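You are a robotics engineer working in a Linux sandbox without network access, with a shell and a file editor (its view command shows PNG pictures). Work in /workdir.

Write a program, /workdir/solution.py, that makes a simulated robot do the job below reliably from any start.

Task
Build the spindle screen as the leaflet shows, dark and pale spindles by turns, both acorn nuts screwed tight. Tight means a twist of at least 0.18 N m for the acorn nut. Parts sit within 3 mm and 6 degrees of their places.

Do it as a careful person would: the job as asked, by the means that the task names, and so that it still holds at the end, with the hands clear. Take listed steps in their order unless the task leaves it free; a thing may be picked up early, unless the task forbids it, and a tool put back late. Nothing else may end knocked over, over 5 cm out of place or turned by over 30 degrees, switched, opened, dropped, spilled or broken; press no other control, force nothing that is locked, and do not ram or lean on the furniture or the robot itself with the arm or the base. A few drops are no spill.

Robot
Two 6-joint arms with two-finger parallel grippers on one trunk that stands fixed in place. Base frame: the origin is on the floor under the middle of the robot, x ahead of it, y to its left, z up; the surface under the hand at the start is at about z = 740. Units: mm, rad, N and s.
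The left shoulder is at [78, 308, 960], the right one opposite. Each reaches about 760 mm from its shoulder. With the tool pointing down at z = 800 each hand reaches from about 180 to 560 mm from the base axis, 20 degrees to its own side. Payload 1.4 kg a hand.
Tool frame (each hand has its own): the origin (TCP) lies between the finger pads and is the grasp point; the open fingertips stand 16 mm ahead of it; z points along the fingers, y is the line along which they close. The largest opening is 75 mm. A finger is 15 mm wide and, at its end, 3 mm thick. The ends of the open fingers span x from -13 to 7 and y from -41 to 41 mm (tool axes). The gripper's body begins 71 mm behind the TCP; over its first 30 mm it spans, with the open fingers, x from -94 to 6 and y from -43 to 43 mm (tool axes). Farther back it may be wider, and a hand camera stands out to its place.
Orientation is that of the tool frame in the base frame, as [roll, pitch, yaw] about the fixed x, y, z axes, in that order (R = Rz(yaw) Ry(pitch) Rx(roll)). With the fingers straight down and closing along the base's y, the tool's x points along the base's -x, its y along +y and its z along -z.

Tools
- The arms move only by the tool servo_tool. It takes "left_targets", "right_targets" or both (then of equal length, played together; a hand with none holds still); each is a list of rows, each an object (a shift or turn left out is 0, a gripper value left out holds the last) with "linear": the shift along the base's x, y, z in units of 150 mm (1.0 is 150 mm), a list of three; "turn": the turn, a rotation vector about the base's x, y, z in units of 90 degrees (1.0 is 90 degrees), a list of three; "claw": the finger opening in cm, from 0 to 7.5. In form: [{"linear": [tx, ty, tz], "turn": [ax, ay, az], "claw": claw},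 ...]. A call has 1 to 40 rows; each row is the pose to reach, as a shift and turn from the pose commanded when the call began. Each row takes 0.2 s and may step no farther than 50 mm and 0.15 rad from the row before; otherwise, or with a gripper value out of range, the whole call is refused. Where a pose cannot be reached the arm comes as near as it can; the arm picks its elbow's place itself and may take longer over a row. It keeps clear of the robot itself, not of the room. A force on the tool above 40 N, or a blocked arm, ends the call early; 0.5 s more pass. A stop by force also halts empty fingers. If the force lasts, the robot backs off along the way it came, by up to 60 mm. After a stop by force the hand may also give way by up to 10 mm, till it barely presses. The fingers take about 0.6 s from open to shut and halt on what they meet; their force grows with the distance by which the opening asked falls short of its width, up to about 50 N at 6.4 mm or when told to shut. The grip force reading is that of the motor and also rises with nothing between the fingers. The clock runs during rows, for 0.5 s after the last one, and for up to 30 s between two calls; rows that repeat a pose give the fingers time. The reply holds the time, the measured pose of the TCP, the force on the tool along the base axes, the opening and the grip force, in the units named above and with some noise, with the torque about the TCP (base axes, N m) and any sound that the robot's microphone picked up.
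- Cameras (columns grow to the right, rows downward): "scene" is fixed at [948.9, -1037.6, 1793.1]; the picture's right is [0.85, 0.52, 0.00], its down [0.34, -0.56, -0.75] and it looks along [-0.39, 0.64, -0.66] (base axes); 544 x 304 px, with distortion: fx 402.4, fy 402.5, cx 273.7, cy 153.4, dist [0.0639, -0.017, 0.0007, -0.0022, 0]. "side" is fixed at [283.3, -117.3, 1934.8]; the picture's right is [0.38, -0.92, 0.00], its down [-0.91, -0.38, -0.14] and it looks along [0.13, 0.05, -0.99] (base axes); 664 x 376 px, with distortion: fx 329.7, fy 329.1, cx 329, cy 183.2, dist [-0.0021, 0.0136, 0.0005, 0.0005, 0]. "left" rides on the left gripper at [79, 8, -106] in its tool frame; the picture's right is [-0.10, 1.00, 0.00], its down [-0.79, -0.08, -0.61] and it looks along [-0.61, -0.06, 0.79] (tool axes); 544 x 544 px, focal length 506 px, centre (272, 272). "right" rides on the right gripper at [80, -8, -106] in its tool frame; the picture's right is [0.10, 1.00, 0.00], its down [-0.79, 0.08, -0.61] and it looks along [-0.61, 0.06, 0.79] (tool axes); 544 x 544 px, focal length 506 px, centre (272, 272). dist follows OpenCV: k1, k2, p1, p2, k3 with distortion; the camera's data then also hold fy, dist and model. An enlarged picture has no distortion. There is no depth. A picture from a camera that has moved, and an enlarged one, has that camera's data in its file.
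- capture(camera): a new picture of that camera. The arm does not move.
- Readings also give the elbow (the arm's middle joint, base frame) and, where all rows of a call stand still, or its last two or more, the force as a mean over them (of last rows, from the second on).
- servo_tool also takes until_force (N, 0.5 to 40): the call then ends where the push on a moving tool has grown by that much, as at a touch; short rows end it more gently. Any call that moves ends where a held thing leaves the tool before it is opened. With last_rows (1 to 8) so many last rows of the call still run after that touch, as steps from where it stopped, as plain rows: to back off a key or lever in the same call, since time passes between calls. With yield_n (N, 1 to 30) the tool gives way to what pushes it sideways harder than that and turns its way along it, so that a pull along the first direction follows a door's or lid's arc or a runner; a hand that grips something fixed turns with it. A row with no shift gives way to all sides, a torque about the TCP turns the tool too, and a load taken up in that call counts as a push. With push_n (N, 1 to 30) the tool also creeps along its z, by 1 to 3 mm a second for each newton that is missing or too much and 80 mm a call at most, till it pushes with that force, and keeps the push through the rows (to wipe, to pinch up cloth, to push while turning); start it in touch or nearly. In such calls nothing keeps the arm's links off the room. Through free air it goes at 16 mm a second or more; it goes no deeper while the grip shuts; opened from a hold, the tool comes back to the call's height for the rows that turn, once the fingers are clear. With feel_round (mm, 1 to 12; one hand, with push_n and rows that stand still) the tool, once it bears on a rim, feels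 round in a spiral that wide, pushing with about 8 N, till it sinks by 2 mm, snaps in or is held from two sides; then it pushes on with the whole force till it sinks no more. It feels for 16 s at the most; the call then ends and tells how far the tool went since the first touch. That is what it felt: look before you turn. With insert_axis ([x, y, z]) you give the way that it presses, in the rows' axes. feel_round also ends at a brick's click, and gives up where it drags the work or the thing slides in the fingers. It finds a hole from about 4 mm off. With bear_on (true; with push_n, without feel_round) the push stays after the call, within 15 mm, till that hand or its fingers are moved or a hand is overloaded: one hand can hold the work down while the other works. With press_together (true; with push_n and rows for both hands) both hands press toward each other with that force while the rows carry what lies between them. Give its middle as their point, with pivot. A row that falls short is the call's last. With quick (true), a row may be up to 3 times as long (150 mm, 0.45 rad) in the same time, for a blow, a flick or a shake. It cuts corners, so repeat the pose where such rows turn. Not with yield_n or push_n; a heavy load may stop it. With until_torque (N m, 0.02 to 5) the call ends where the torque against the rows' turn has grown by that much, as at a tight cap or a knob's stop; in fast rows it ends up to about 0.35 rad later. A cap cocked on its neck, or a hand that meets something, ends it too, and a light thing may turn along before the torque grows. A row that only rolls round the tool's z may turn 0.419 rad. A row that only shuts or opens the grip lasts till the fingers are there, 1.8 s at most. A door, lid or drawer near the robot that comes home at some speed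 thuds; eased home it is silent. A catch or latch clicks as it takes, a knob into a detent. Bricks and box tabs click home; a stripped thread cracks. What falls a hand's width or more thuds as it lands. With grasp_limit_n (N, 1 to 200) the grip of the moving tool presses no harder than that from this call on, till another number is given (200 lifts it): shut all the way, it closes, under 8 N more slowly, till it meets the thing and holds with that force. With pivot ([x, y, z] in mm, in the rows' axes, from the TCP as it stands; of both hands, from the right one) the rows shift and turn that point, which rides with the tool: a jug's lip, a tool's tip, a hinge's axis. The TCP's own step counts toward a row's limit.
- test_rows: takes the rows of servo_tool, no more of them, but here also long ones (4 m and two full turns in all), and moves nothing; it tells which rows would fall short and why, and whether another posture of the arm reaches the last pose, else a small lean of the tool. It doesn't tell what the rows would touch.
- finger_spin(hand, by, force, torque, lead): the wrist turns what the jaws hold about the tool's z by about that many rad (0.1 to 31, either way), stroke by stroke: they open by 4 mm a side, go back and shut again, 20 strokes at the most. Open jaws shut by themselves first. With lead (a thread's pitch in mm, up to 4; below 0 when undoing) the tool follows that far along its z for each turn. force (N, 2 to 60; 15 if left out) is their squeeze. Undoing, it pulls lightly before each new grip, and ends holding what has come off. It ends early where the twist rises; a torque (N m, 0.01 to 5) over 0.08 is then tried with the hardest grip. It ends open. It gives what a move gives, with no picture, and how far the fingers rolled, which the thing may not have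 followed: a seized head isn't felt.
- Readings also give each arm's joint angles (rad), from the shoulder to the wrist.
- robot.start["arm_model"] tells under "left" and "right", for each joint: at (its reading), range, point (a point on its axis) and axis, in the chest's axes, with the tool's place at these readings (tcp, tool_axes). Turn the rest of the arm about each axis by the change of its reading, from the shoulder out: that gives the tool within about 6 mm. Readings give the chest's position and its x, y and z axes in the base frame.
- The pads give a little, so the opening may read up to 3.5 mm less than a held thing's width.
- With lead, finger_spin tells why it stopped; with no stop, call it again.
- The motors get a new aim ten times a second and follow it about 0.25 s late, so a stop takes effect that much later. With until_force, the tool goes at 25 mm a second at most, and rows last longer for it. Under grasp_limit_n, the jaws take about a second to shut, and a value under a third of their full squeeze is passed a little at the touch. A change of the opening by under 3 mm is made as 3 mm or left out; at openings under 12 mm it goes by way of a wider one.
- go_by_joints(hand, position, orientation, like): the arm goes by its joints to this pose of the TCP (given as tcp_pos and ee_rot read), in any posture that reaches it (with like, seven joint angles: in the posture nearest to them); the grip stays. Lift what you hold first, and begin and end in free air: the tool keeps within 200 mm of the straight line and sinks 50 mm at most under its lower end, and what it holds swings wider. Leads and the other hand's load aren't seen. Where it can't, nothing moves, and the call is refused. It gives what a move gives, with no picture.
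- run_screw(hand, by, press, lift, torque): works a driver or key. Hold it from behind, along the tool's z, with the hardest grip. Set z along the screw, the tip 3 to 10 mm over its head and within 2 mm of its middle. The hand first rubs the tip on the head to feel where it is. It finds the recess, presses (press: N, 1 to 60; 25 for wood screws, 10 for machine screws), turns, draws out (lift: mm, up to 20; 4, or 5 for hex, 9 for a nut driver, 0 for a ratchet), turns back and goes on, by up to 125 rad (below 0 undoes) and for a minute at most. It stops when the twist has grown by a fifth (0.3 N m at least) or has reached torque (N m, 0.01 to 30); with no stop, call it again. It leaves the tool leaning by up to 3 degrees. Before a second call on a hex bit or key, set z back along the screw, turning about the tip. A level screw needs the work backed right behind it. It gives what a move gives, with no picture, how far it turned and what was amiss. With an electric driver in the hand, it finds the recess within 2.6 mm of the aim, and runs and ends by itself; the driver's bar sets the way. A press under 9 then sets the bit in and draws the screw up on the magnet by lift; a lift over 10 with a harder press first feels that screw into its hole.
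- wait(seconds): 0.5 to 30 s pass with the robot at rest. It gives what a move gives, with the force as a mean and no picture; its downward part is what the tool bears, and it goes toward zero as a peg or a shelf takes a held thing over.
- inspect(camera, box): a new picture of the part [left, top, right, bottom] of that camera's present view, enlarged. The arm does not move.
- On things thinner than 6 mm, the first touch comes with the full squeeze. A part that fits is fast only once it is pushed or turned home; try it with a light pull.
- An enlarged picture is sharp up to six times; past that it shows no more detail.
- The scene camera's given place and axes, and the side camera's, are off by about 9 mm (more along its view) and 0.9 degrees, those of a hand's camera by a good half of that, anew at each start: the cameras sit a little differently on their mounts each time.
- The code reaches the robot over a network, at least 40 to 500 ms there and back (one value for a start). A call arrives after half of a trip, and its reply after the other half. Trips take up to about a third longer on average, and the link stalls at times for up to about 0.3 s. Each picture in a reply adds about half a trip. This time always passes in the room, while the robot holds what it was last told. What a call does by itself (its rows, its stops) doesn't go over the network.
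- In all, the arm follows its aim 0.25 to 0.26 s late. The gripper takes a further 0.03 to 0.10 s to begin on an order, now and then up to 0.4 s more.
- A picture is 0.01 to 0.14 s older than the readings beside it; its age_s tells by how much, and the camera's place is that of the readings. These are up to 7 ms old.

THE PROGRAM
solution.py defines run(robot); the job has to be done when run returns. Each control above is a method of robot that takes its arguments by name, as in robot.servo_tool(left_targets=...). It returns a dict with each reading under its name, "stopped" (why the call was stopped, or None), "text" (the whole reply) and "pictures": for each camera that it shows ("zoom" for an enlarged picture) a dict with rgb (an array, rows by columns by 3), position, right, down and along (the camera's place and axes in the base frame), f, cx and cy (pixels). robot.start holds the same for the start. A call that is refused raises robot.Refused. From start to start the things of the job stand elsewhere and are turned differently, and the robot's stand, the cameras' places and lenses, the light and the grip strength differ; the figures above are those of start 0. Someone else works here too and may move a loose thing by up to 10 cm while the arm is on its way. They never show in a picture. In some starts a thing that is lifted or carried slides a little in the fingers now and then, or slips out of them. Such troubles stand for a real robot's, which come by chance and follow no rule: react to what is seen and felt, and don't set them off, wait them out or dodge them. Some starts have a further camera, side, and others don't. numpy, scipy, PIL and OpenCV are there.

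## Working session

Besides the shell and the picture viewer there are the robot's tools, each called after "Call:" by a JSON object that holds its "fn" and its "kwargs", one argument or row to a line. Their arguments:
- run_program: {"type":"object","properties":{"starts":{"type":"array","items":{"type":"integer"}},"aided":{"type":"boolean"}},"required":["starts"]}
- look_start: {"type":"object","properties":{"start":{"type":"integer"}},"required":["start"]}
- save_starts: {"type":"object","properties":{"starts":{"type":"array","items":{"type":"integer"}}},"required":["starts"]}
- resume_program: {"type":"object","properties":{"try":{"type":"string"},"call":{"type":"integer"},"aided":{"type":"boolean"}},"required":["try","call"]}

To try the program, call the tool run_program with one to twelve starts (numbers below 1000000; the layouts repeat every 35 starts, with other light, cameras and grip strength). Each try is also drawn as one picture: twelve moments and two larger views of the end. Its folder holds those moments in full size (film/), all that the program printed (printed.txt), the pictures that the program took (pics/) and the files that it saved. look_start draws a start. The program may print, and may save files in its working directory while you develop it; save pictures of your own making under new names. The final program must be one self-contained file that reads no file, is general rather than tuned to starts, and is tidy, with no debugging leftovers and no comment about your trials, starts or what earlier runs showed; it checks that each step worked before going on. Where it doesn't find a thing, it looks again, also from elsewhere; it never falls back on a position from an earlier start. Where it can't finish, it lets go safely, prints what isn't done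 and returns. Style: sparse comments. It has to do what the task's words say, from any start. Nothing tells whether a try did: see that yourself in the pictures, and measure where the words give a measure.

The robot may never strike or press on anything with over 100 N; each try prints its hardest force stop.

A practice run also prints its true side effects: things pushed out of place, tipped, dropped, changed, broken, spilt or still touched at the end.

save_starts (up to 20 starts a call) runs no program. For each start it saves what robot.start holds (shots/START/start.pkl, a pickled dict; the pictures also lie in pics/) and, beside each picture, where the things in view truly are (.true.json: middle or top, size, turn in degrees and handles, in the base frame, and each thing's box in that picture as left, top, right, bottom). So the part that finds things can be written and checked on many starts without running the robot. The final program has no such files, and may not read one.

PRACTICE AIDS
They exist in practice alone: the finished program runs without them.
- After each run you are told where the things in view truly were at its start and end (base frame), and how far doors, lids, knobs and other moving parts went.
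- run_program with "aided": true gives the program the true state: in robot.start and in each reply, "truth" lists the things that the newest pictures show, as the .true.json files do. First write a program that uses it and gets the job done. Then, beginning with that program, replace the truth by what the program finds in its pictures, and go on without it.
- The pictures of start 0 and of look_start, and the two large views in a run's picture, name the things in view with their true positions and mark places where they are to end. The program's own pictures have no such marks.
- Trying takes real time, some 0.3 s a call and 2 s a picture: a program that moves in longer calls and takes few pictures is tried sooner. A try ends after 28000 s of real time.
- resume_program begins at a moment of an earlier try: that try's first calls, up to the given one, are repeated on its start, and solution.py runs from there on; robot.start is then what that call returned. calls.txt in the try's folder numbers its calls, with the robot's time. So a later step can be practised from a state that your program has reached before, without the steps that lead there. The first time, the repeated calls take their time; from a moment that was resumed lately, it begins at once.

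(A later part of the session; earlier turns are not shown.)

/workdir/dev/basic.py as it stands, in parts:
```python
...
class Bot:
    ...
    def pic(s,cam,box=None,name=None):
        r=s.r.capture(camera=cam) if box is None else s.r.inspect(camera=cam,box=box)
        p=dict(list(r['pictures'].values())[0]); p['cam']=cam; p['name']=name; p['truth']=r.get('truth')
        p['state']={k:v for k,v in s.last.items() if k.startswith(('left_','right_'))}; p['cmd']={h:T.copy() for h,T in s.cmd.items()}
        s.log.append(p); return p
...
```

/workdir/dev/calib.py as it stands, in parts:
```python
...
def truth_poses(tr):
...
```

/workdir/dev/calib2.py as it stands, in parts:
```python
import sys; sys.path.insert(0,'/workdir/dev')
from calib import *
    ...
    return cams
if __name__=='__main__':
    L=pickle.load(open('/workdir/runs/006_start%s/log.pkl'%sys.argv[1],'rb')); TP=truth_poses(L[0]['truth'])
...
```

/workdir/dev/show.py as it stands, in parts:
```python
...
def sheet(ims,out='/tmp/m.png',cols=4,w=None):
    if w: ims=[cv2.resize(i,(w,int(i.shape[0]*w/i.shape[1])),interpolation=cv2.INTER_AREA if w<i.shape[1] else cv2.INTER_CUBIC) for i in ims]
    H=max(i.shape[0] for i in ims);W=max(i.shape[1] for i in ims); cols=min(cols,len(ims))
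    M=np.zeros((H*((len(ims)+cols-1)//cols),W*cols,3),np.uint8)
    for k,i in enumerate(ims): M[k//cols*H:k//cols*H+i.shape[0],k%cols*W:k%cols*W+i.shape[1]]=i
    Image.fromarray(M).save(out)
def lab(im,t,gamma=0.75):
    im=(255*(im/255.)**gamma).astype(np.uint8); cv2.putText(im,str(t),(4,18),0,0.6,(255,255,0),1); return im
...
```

Call:
{"fn": "run_program", "kwargs": {
  "starts": [12,3,6,9,15,27],
  "aided": true
}}

```text
start 12: the program ran to its end; ended at 34 s after 27 calls; force stops 0; side effects: none; picture: runs/011_start12/film.png
truly, at the start (base frame, mm): screen plinth middle [470.0, -32.0, 843.0], turned -86.0 degrees; bobbin spindle middle [440.0, -338.0, 789.0], turned -90.0 degrees; ball spindle middle [349.0, 348.0, 789.0], turned -67.0 degrees; bobbin spindle middle [440.0, -388.0, 789.0], turned -90.0 degrees; ball spindle middle [329.0, 394.0, 789.0], turned -67.0 degrees; ball spindle middle [369.0, 302.0, 789.0], turned -67.0 degrees; bobbin spindle middle [441.0, -438.0, 789.0], turned -90.0 degrees; ball spindle middle [388.0, 256.0, 789.0], turned -67.0 degrees; bobbin spindle middle [441.0, -488.0, 789.0], turned -90.0 degrees; ball spindle middle [390.0, 393.0, 789.0], turned -67.0 degrees; ball spindle middle [409.0, 347.0, 789.0], turned -67.0 degrees; bobbin spindle middle [495.0, -413.0, 789.0], turned -90.0 degrees; ball spindle middle [429.0, 301.0, 789.0], turned -67.0 degrees; bobbin spindle middle [496.0, -463.0, 789.0], turned -90.0 degrees; pierced rail middle [346.0, -68.0, 751.0], turned -90.0 degrees; inlaid rail middle [288.0, -70.0, 751.0], turned -88.0 degrees
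truly, at the end (base frame, mm): screen plinth middle [470.0, -32.0, 843.0], turned -86.0 degrees; bobbin spindle middle [440.0, -338.0, 789.0], turned -90.0 degrees; ball spindle middle [349.0, 348.0, 789.0], turned -67.0 degrees; bobbin spindle middle [440.0, -388.0, 789.0], turned -90.0 degrees; ball spindle middle [329.0, 394.0, 789.0], turned -67.0 degrees; ball spindle middle [369.0, 302.0, 789.0], turned -67.0 degrees; bobbin spindle middle [441.0, -438.0, 789.0], turned -90.0 degrees; ball spindle middle [388.0, 256.0, 789.0], turned -67.0 degrees; bobbin spindle middle [441.0, -488.0, 789.0], turned -90.0 degrees; ball spindle middle [390.0, 393.0, 789.0], turned -67.0 degrees; ball spindle middle [409.0, 347.0, 789.0], turned -67.0 degrees; bobbin spindle middle [495.0, -413.0, 789.0], turned -90.0 degrees; ball spindle middle [429.0, 301.0, 789.0], turned -67.0 degrees; bobbin spindle middle [496.0, -463.0, 789.0], turned -90.0 degrees; pierced rail middle [346.0, -68.0, 751.0], turned -90.0 degrees; inlaid rail middle [288.0, -70.0, 751.0], turned -88.0 degrees

start 3: the program ran to its end; ended at 6 s after 4 calls; force stops 0; side effects: none; picture: runs/011_start3/film.png
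truly, at the start (base frame, mm): screen plinth middle [488.0, 99.0, 843.0], turned -95.0 degrees; bobbin spindle middle [392.0, -252.0, 789.0], turned -51.0 degrees; ball spindle middle [441.0, 488.0, 789.0], turned -73.0 degrees; bobbin spindle middle [424.0, -291.0, 789.0], turned -51.0 degrees; ball spindle middle [427.0, 535.0, 789.0], turned -73.0 degrees; ball spindle middle [456.0, 440.0, 789.0], turned -73.0 degrees; bobbin spindle middle [455.0, -330.0, 789.0], turned -51.0 degrees; ball spindle middle [471.0, 392.0, 789.0], turned -73.0 degrees; bobbin spindle middle [487.0, -369.0, 789.0], turned -51.0 degrees; ball spindle middle [487.0, 528.0, 789.0], turned -73.0 degrees; ball spindle middle [501.0, 480.0, 789.0], turned -73.0 degrees; bobbin spindle middle [482.0, -276.0, 789.0], turned -51.0 degrees; ball spindle middle [516.0, 432.0, 789.0], turned -73.0 degrees; bobbin spindle middle [514.0, -314.0, 789.0], turned -51.0 degrees; pierced rail middle [343.0, 102.0, 751.0], turned -87.0 degrees; inlaid rail middle [265.0, 122.0, 751.0], turned -96.0 degrees
truly, at the end (base frame, mm): screen plinth middle [488.0, 99.0, 843.0], turned -95.0 degrees; bobbin spindle middle [392.0, -252.0, 789.0], turned -51.0 degrees; ball spindle middle [441.0, 488.0, 789.0], turned -73.0 degrees; bobbin spindle middle [424.0, -291.0, 789.0], turned -51.0 degrees; ball spindle middle [427.0, 535.0, 789.0], turned -73.0 degrees; ball spindle middle [456.0, 440.0, 789.0], turned -73.0 degrees; bobbin spindle middle [455.0, -330.0, 789.0], turned -51.0 degrees; ball spindle middle [471.0, 392.0, 789.0], turned -73.0 degrees; bobbin spindle middle [487.0, -369.0, 789.0], turned -51.0 degrees; ball spindle middle [487.0, 528.0, 789.0], turned -73.0 degrees; ball spindle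 middle [501.0, 480.0, 789.0], turned -73.0 degrees; bobbin spindle middle [482.0, -276.0, 789.0], turned -51.0 degrees; ball spindle middle [516.0, 432.0, 789.0], turned -73.0 degrees; bobbin spindle middle [514.0, -314.0, 789.0], turned -51.0 degrees; pierced rail middle [343.0, 102.0, 751.0], turned -87.0 degrees; inlaid rail middle [265.0, 122.0, 751.0], turned -96.0 degrees

start 6: the program ran to its end; ended at 4 s after 4 calls; force stops 0; side effects: none; picture: runs/011_start6/film.png
truly, at the start (base frame, mm): screen plinth middle [425.0, 3.0, 843.0], turned 85.0 degrees; bobbin spindle middle [439.0, -278.0, 789.0], turned -102.0 degrees; ball spindle middle [326.0, 369.0, 789.0], turned -65.0 degrees; bobbin spindle middle [429.0, -327.0, 789.0], turned -102.0 degrees; ball spindle middle [304.0, 415.0, 789.0], turned -65.0 degrees; ball spindle middle [347.0, 324.0, 789.0], turned -65.0 degrees; bobbin spindle middle [418.0, -375.0, 789.0], turned -102.0 degrees; ball spindle middle [368.0, 279.0, 789.0], turned -65.0 degrees; bobbin spindle middle [408.0, -424.0, 789.0], turned -102.0 degrees; ball spindle middle [365.0, 415.0, 789.0], turned -65.0 degrees; ball spindle middle [386.0, 370.0, 789.0], turned -65.0 degrees; bobbin spindle middle [477.0, -363.0, 789.0], turned -102.0 degrees; ball spindle middle [407.0, 325.0, 789.0], turned -65.0 degrees; bobbin spindle middle [467.0, -411.0, 789.0], turned -102.0 degrees; pierced rail middle [301.0, -116.0, 751.0], turned -88.0 degrees; inlaid rail middle [223.0, 93.0, 751.0], turned -87.0 degrees
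truly, at the end (base frame, mm): screen plinth middle [425.0, 3.0, 843.0], turned 85.0 degrees; bobbin spindle middle [439.0, -278.0, 789.0], turned -102.0 degrees; ball spindle middle [326.0, 369.0, 789.0], turned -65.0 degrees; bobbin spindle middle [429.0, -327.0, 789.0], turned -102.0 degrees; ball spindle middle [304.0, 415.0, 789.0], turned -65.0 degrees; ball spindle middle [347.0, 324.0, 789.0], turned -65.0 degrees; bobbin spindle middle [418.0, -375.0, 789.0], turned -102.0 degrees; ball spindle middle [368.0, 279.0, 789.0], turned -65.0 degrees; bobbin spindle middle [408.0, -424.0, 789.0], turned -102.0 degrees; ball spindle middle [365.0, 415.0, 789.0], turned -65.0 degrees; ball spindle middle [386.0, 370.0, 789.0], turned -65.0 degrees; bobbin spindle middle [477.0, -363.0, 789.0], turned -102.0 degrees; ball spindle middle [407.0, 325.0, 789.0], turned -65.0 degrees; bobbin spindle middle [467.0, -411.0, 789.0], turned -102.0 degrees; pierced rail middle [301.0, -116.0, 751.0], turned -88.0 degrees; inlaid rail middle [223.0, 93.0, 751.0], turned -87.0 degrees

start 9: the program ran to its end; ended at 5 s after 4 calls; force stops 0; side effects: none; picture: runs/011_start9/film.png
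truly, at the start (base frame, mm): screen plinth middle [505.0, 3.0, 843.0], turned -99.0 degrees; bobbin spindle middle [522.0, -291.0, 789.0], turned -111.0 degrees; ball spindle middle [463.0, 399.0, 789.0], turned -84.0 degrees; bobbin spindle middle [504.0, -337.0, 789.0], turned -111.0 degrees; ball spindle middle [458.0, 448.0, 789.0], turned -84.0 degrees; ball spindle middle [468.0, 349.0, 789.0], turned -84.0 degrees; bobbin spindle middle [486.0, -384.0, 789.0], turned -111.0 degrees; ball spindle middle [473.0, 299.0, 789.0], turned -84.0 degrees; bobbin spindle middle [469.0, -431.0, 789.0], turned -111.0 degrees; ball spindle middle [515.0, 429.0, 789.0], turned -84.0 degrees; ball spindle middle [520.0, 379.0, 789.0], turned -84.0 degrees; bobbin spindle middle [547.0, -380.0, 789.0], turned -111.0 degrees; ball spindle middle [525.0, 330.0, 789.0], turned -84.0 degrees; bobbin spindle middle [529.0, -427.0, 789.0], turned -111.0 degrees; pierced rail middle [346.0, -85.0, 751.0], turned -86.0 degrees; inlaid rail middle [274.0, 8.0, 751.0], turned -91.0 degrees
truly, at the end (base frame, mm): screen plinth middle [505.0, 3.0, 843.0], turned -99.0 degrees; bobbin spindle middle [522.0, -291.0, 789.0], turned -111.0 degrees; ball spindle middle [463.0, 399.0, 789.0], turned -84.0 degrees; bobbin spindle middle [504.0, -337.0, 789.0], turned -111.0 degrees; ball spindle middle [458.0, 448.0, 789.0], turned -84.0 degrees; ball spindle middle [468.0, 349.0, 789.0], turned -84.0 degrees; bobbin spindle middle [486.0, -384.0, 789.0], turned -111.0 degrees; ball spindle middle [473.0, 299.0, 789.0], turned -84.0 degrees; bobbin spindle middle [469.0, -431.0, 789.0], turned -111.0 degrees; ball spindle middle [515.0, 429.0, 789.0], turned -84.0 degrees; ball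 spindle middle [520.0, 379.0, 789.0], turned -84.0 degrees; bobbin spindle middle [547.0, -380.0, 789.0], turned -111.0 degrees; ball spindle middle [525.0, 330.0, 789.0], turned -84.0 degrees; bobbin spindle middle [529.0, -427.0, 789.0], turned -111.0 degrees; pierced rail middle [346.0, -85.0, 751.0], turned -86.0 degrees; inlaid rail middle [274.0, 8.0, 751.0], turned -91.0 degrees

start 15: the program ran to its end; ended at 4 s after 4 calls; force stops 0; side effects: none; picture: runs/011_start15/film.png
truly, at the start (base frame, mm): screen plinth middle [605.0, 77.0, 843.0], turned 178.0 degrees; bobbin spindle middle [541.0, -178.0, 789.0], turned -103.0 degrees; ball spindle middle [516.0, 293.0, 789.0], turned -94.0 degrees; bobbin spindle middle [530.0, -227.0, 789.0], turned -103.0 degrees; ball spindle middle [519.0, 343.0, 789.0], turned -94.0 degrees; ball spindle middle [512.0, 243.0, 789.0], turned -94.0 degrees; bobbin spindle middle [519.0, -275.0, 789.0], turned -103.0 degrees; ball spindle middle [509.0, 193.0, 789.0], turned -94.0 degrees; bobbin spindle middle [508.0, -324.0, 789.0], turned -103.0 degrees; ball spindle middle [573.0, 314.0, 789.0], turned -94.0 degrees; ball spindle middle [569.0, 264.0, 789.0], turned -94.0 degrees; bobbin spindle middle [578.0, -263.0, 789.0], turned -103.0 degrees; ball spindle middle [566.0, 214.0, 789.0], turned -94.0 degrees; bobbin spindle middle [567.0, -312.0, 789.0], turned -103.0 degrees; pierced rail middle [229.0, 80.0, 751.0], turned -91.0 degrees; inlaid rail middle [286.0, 71.0, 751.0], turned -88.0 degrees
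truly, at the end (base frame, mm): screen plinth middle [605.0, 77.0, 843.0], turned 178.0 degrees; bobbin spindle middle [541.0, -178.0, 789.0], turned -103.0 degrees; ball spindle middle [516.0, 293.0, 789.0], turned -94.0 degrees; bobbin spindle middle [530.0, -227.0, 789.0], turned -103.0 degrees; ball spindle middle [519.0, 343.0, 789.0], turned -94.0 degrees; ball spindle middle [512.0, 243.0, 789.0], turned -94.0 degrees; bobbin spindle middle [519.0, -275.0, 789.0], turned -103.0 degrees; ball spindle middle [509.0, 193.0, 789.0], turned -94.0 degrees; bobbin spindle middle [508.0, -324.0, 789.0], turned -103.0 degrees; ball spindle middle [573.0, 314.0, 789.0], turned -94.0 degrees; ball spindle middle [569.0, 264.0, 789.0], turned -94.0 degrees; bobbin spindle middle [578.0, -263.0, 789.0], turned -103.0 degrees; ball spindle middle [566.0, 214.0, 789.0], turned -94.0 degrees; bobbin spindle middle [567.0, -312.0, 789.0], turned -103.0 degrees; pierced rail middle [229.0, 80.0, 751.0], turned -91.0 degrees; inlaid rail middle [286.0, 71.0, 751.0], turned -88.0 degrees

start 27: the program ran to its end; ended at 5 s after 4 calls; force stops 0; side effects: none; picture: runs/011_start27/film.png
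truly, at the start (base frame, mm): screen plinth middle [581.0, 129.0, 843.0], turned 89.0 degrees; bobbin spindle middle [479.0, -216.0, 789.0], turned -71.0 degrees; ball spindle middle [344.0, 474.0, 789.0], turned -82.0 degrees; bobbin spindle middle [496.0, -263.0, 789.0], turned -71.0 degrees; ball spindle middle [337.0, 524.0, 789.0], turned -82.0 degrees; ball spindle middle [350.0, 424.0, 789.0], turned -82.0 degrees; bobbin spindle middle [512.0, -311.0, 789.0], turned -71.0 degrees; ball spindle middle [357.0, 375.0, 789.0], turned -82.0 degrees; bobbin spindle middle [529.0, -358.0, 789.0], turned -71.0 degrees; ball spindle middle [395.0, 506.0, 789.0], turned -82.0 degrees; ball spindle middle [401.0, 457.0, 789.0], turned -82.0 degrees; bobbin spindle middle [556.0, -269.0, 789.0], turned -71.0 degrees; ball spindle middle [408.0, 407.0, 789.0], turned -82.0 degrees; bobbin spindle middle [572.0, -316.0, 789.0], turned -71.0 degrees; pierced rail middle [451.0, 39.0, 751.0], turned -80.0 degrees; inlaid rail middle [322.0, 98.0, 751.0], turned -98.0 degrees
truly, at the end (base frame, mm): screen plinth middle [581.0, 129.0, 843.0], turned 89.0 degrees; bobbin spindle middle [479.0, -216.0, 789.0], turned -71.0 degrees; ball spindle middle [344.0, 474.0, 789.0], turned -82.0 degrees; bobbin spindle middle [496.0, -263.0, 789.0], turned -71.0 degrees; ball spindle middle [337.0, 524.0, 789.0], turned -82.0 degrees; ball spindle middle [350.0, 424.0, 789.0], turned -82.0 degrees; bobbin spindle middle [512.0, -311.0, 789.0], turned -71.0 degrees; ball spindle middle [357.0, 375.0, 789.0], turned -82.0 degrees; bobbin spindle middle [529.0, -358.0, 789.0], turned -71.0 degrees; ball spindle middle [395.0, 506.0, 789.0], turned -82.0 degrees; ball spindle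 middle [401.0, 457.0, 789.0], turned -82.0 degrees; bobbin spindle middle [556.0, -269.0, 789.0], turned -71.0 degrees; ball spindle middle [408.0, 407.0, 789.0], turned -82.0 degrees; bobbin spindle middle [572.0, -316.0, 789.0], turned -71.0 degrees; pierced rail middle [451.0, 39.0, 751.0], turned -80.0 degrees; inlaid rail middle [322.0, 98.0, 751.0], turned -98.0 degrees
```

```bash
cd /workdir && python3 -c "
import sys; sys.path.insert(0,'dev'); from show import *
ims=[]
for s in (12,3,6,9,15,27):
    L=pickle.load(open('runs/011_start%d/log.pkl'%s,'rb')); ims+=[lab(p['rgb'],'%d %s %s'%(s,p['name'],p['rgb'].shape[:2]),1) for p in L[:2]]; print([(p['rgb'].shape[:2],round(p['f'])) for p in L[:2]])
ims=[cv2.resize(i,None,fx=400/max(i.shape),fy=400/max(i.shape),interpolation=cv2.INTER_AREA) for i in ims]
sheet(ims,'/tmp/a.png',cols=4)
"; python3 dev/show.py runs/011_start12 4 400 other0 other1 other2 other3 so0 so1 so2 so3 nut0 nut1 nut2
```

```text
[((307, 544), 317), ((377, 664), 571)]
[((307, 544), 492), ((377, 664), 354)]
[((307, 544), 437), ((377, 664), 496)]
[((307, 544), 587), ((377, 664), 560)]
[((307, 544), 474), ((377, 664), 557)]
[((307, 544), 587), ((377, 664), 641)]
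```

View /tmp/a.png

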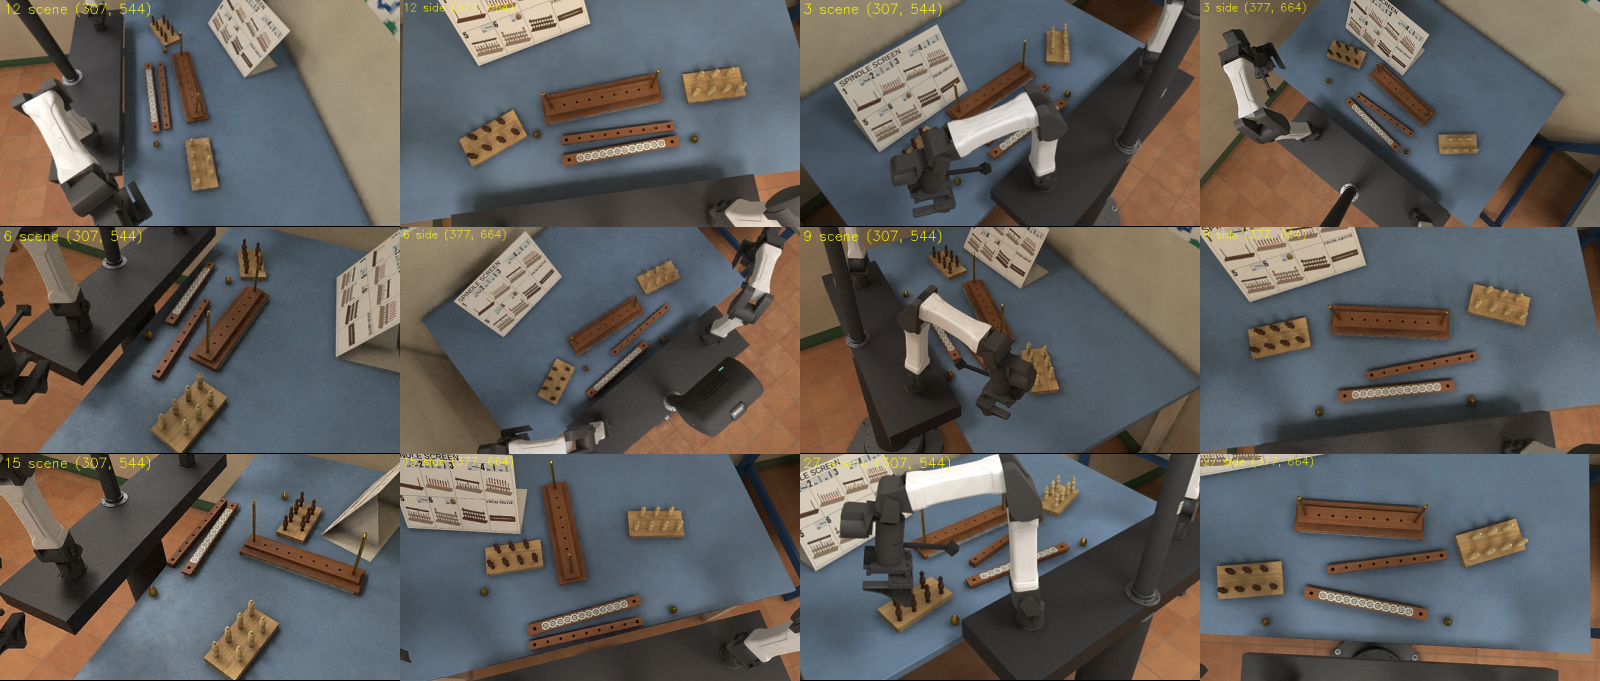

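View /tmp/m.png

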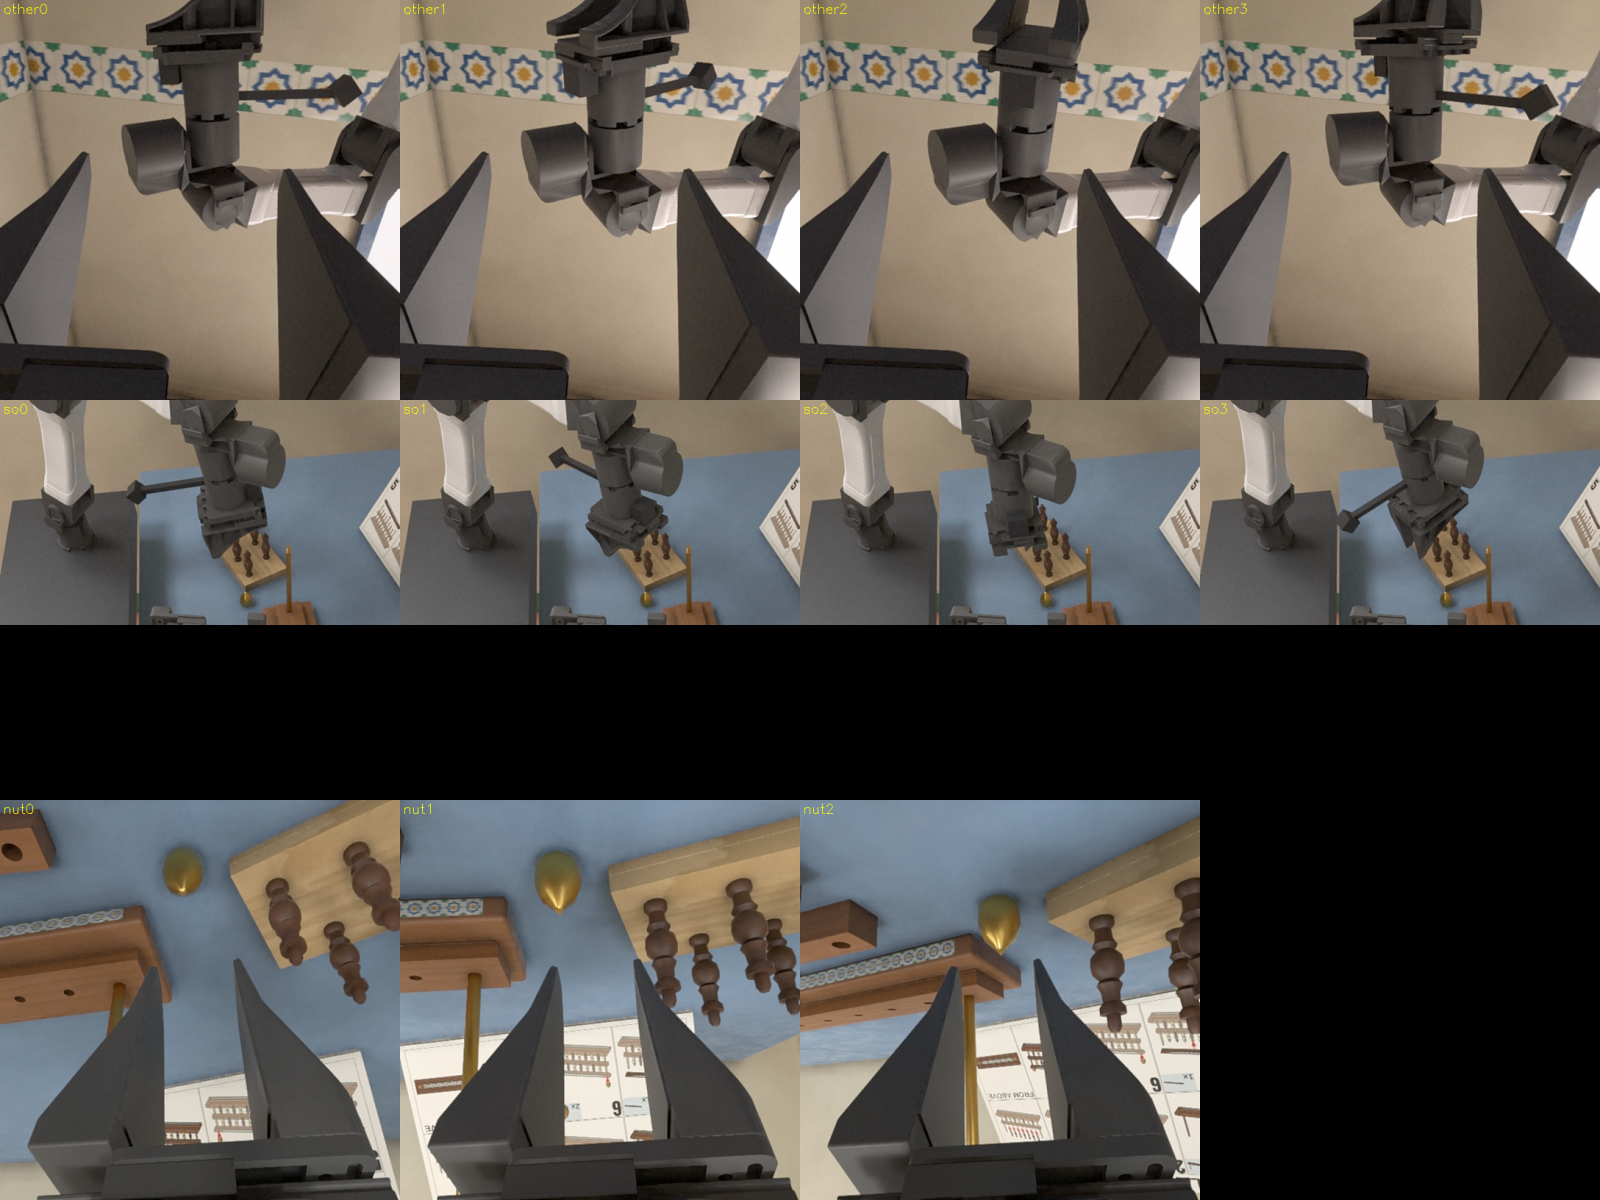

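```bash
cd /workdir
cat > /tmp/col.py <<'E'
import sys; sys.path.insert(0,'/workdir/dev')
from calib2 import *; import json,glob
from basic import project
def truth(s):
    tr={}
    for f in glob.glob(f'/workdir/shots/{s}/pics/*.true.json'):
        for t in json.load(open(f))['things']: tr[(t['name'],tuple(t['centre']))]=t
    return truth_poses(list(tr.values()))
def undist(p):
    K=np.array([[p['f'],0,p['cx']-.5],[0,p['fy'],p['cy']-.5],[0,0,1]]); K2=K.copy(); K2[1,1]=p['f']
    return {**p,'rgb':cv2.undistort(p['rgb'],K,np.array(p['dist']),None,K2)}
if __name__=='__main__':
  ims=[]
  for s in range(0,35,3):
    st=pickle.load(open(f'/workdir/shots/{s}/start.pkl','rb'))
    for cam in('side','scene','left','right'):
        p=st['pictures'][cam]; im=cv2.GaussianBlur(p['rgb'].astype(np.float32),(0,0),1)+4
        a=np.log(im[...,0]/im[...,1]).ravel(); b=np.log(im[...,1]/im[...,2]).ravel()
        H=np.histogram2d(b,a,bins=130,range=[[-.5,.8],[-.5,.8]])[0]; H=np.clip(np.log1p(H)*45,0,255).astype(np.uint8)
        H=cv2.resize(cv2.applyColorMap(H,cv2.COLORMAP_TURBO)[...,::-1],None,fx=1.5,fy=1.5,interpolation=0); H[75,::3]=255; H[::3,75]=255
        cv2.putText(H,'%d %s'%(s,cam),(2,12),0,.4,(255,255,255)); ims.append(H)
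  sheet(ims,cols=8)
E
python3 /tmp/col.py
```

```text
(no output)
```

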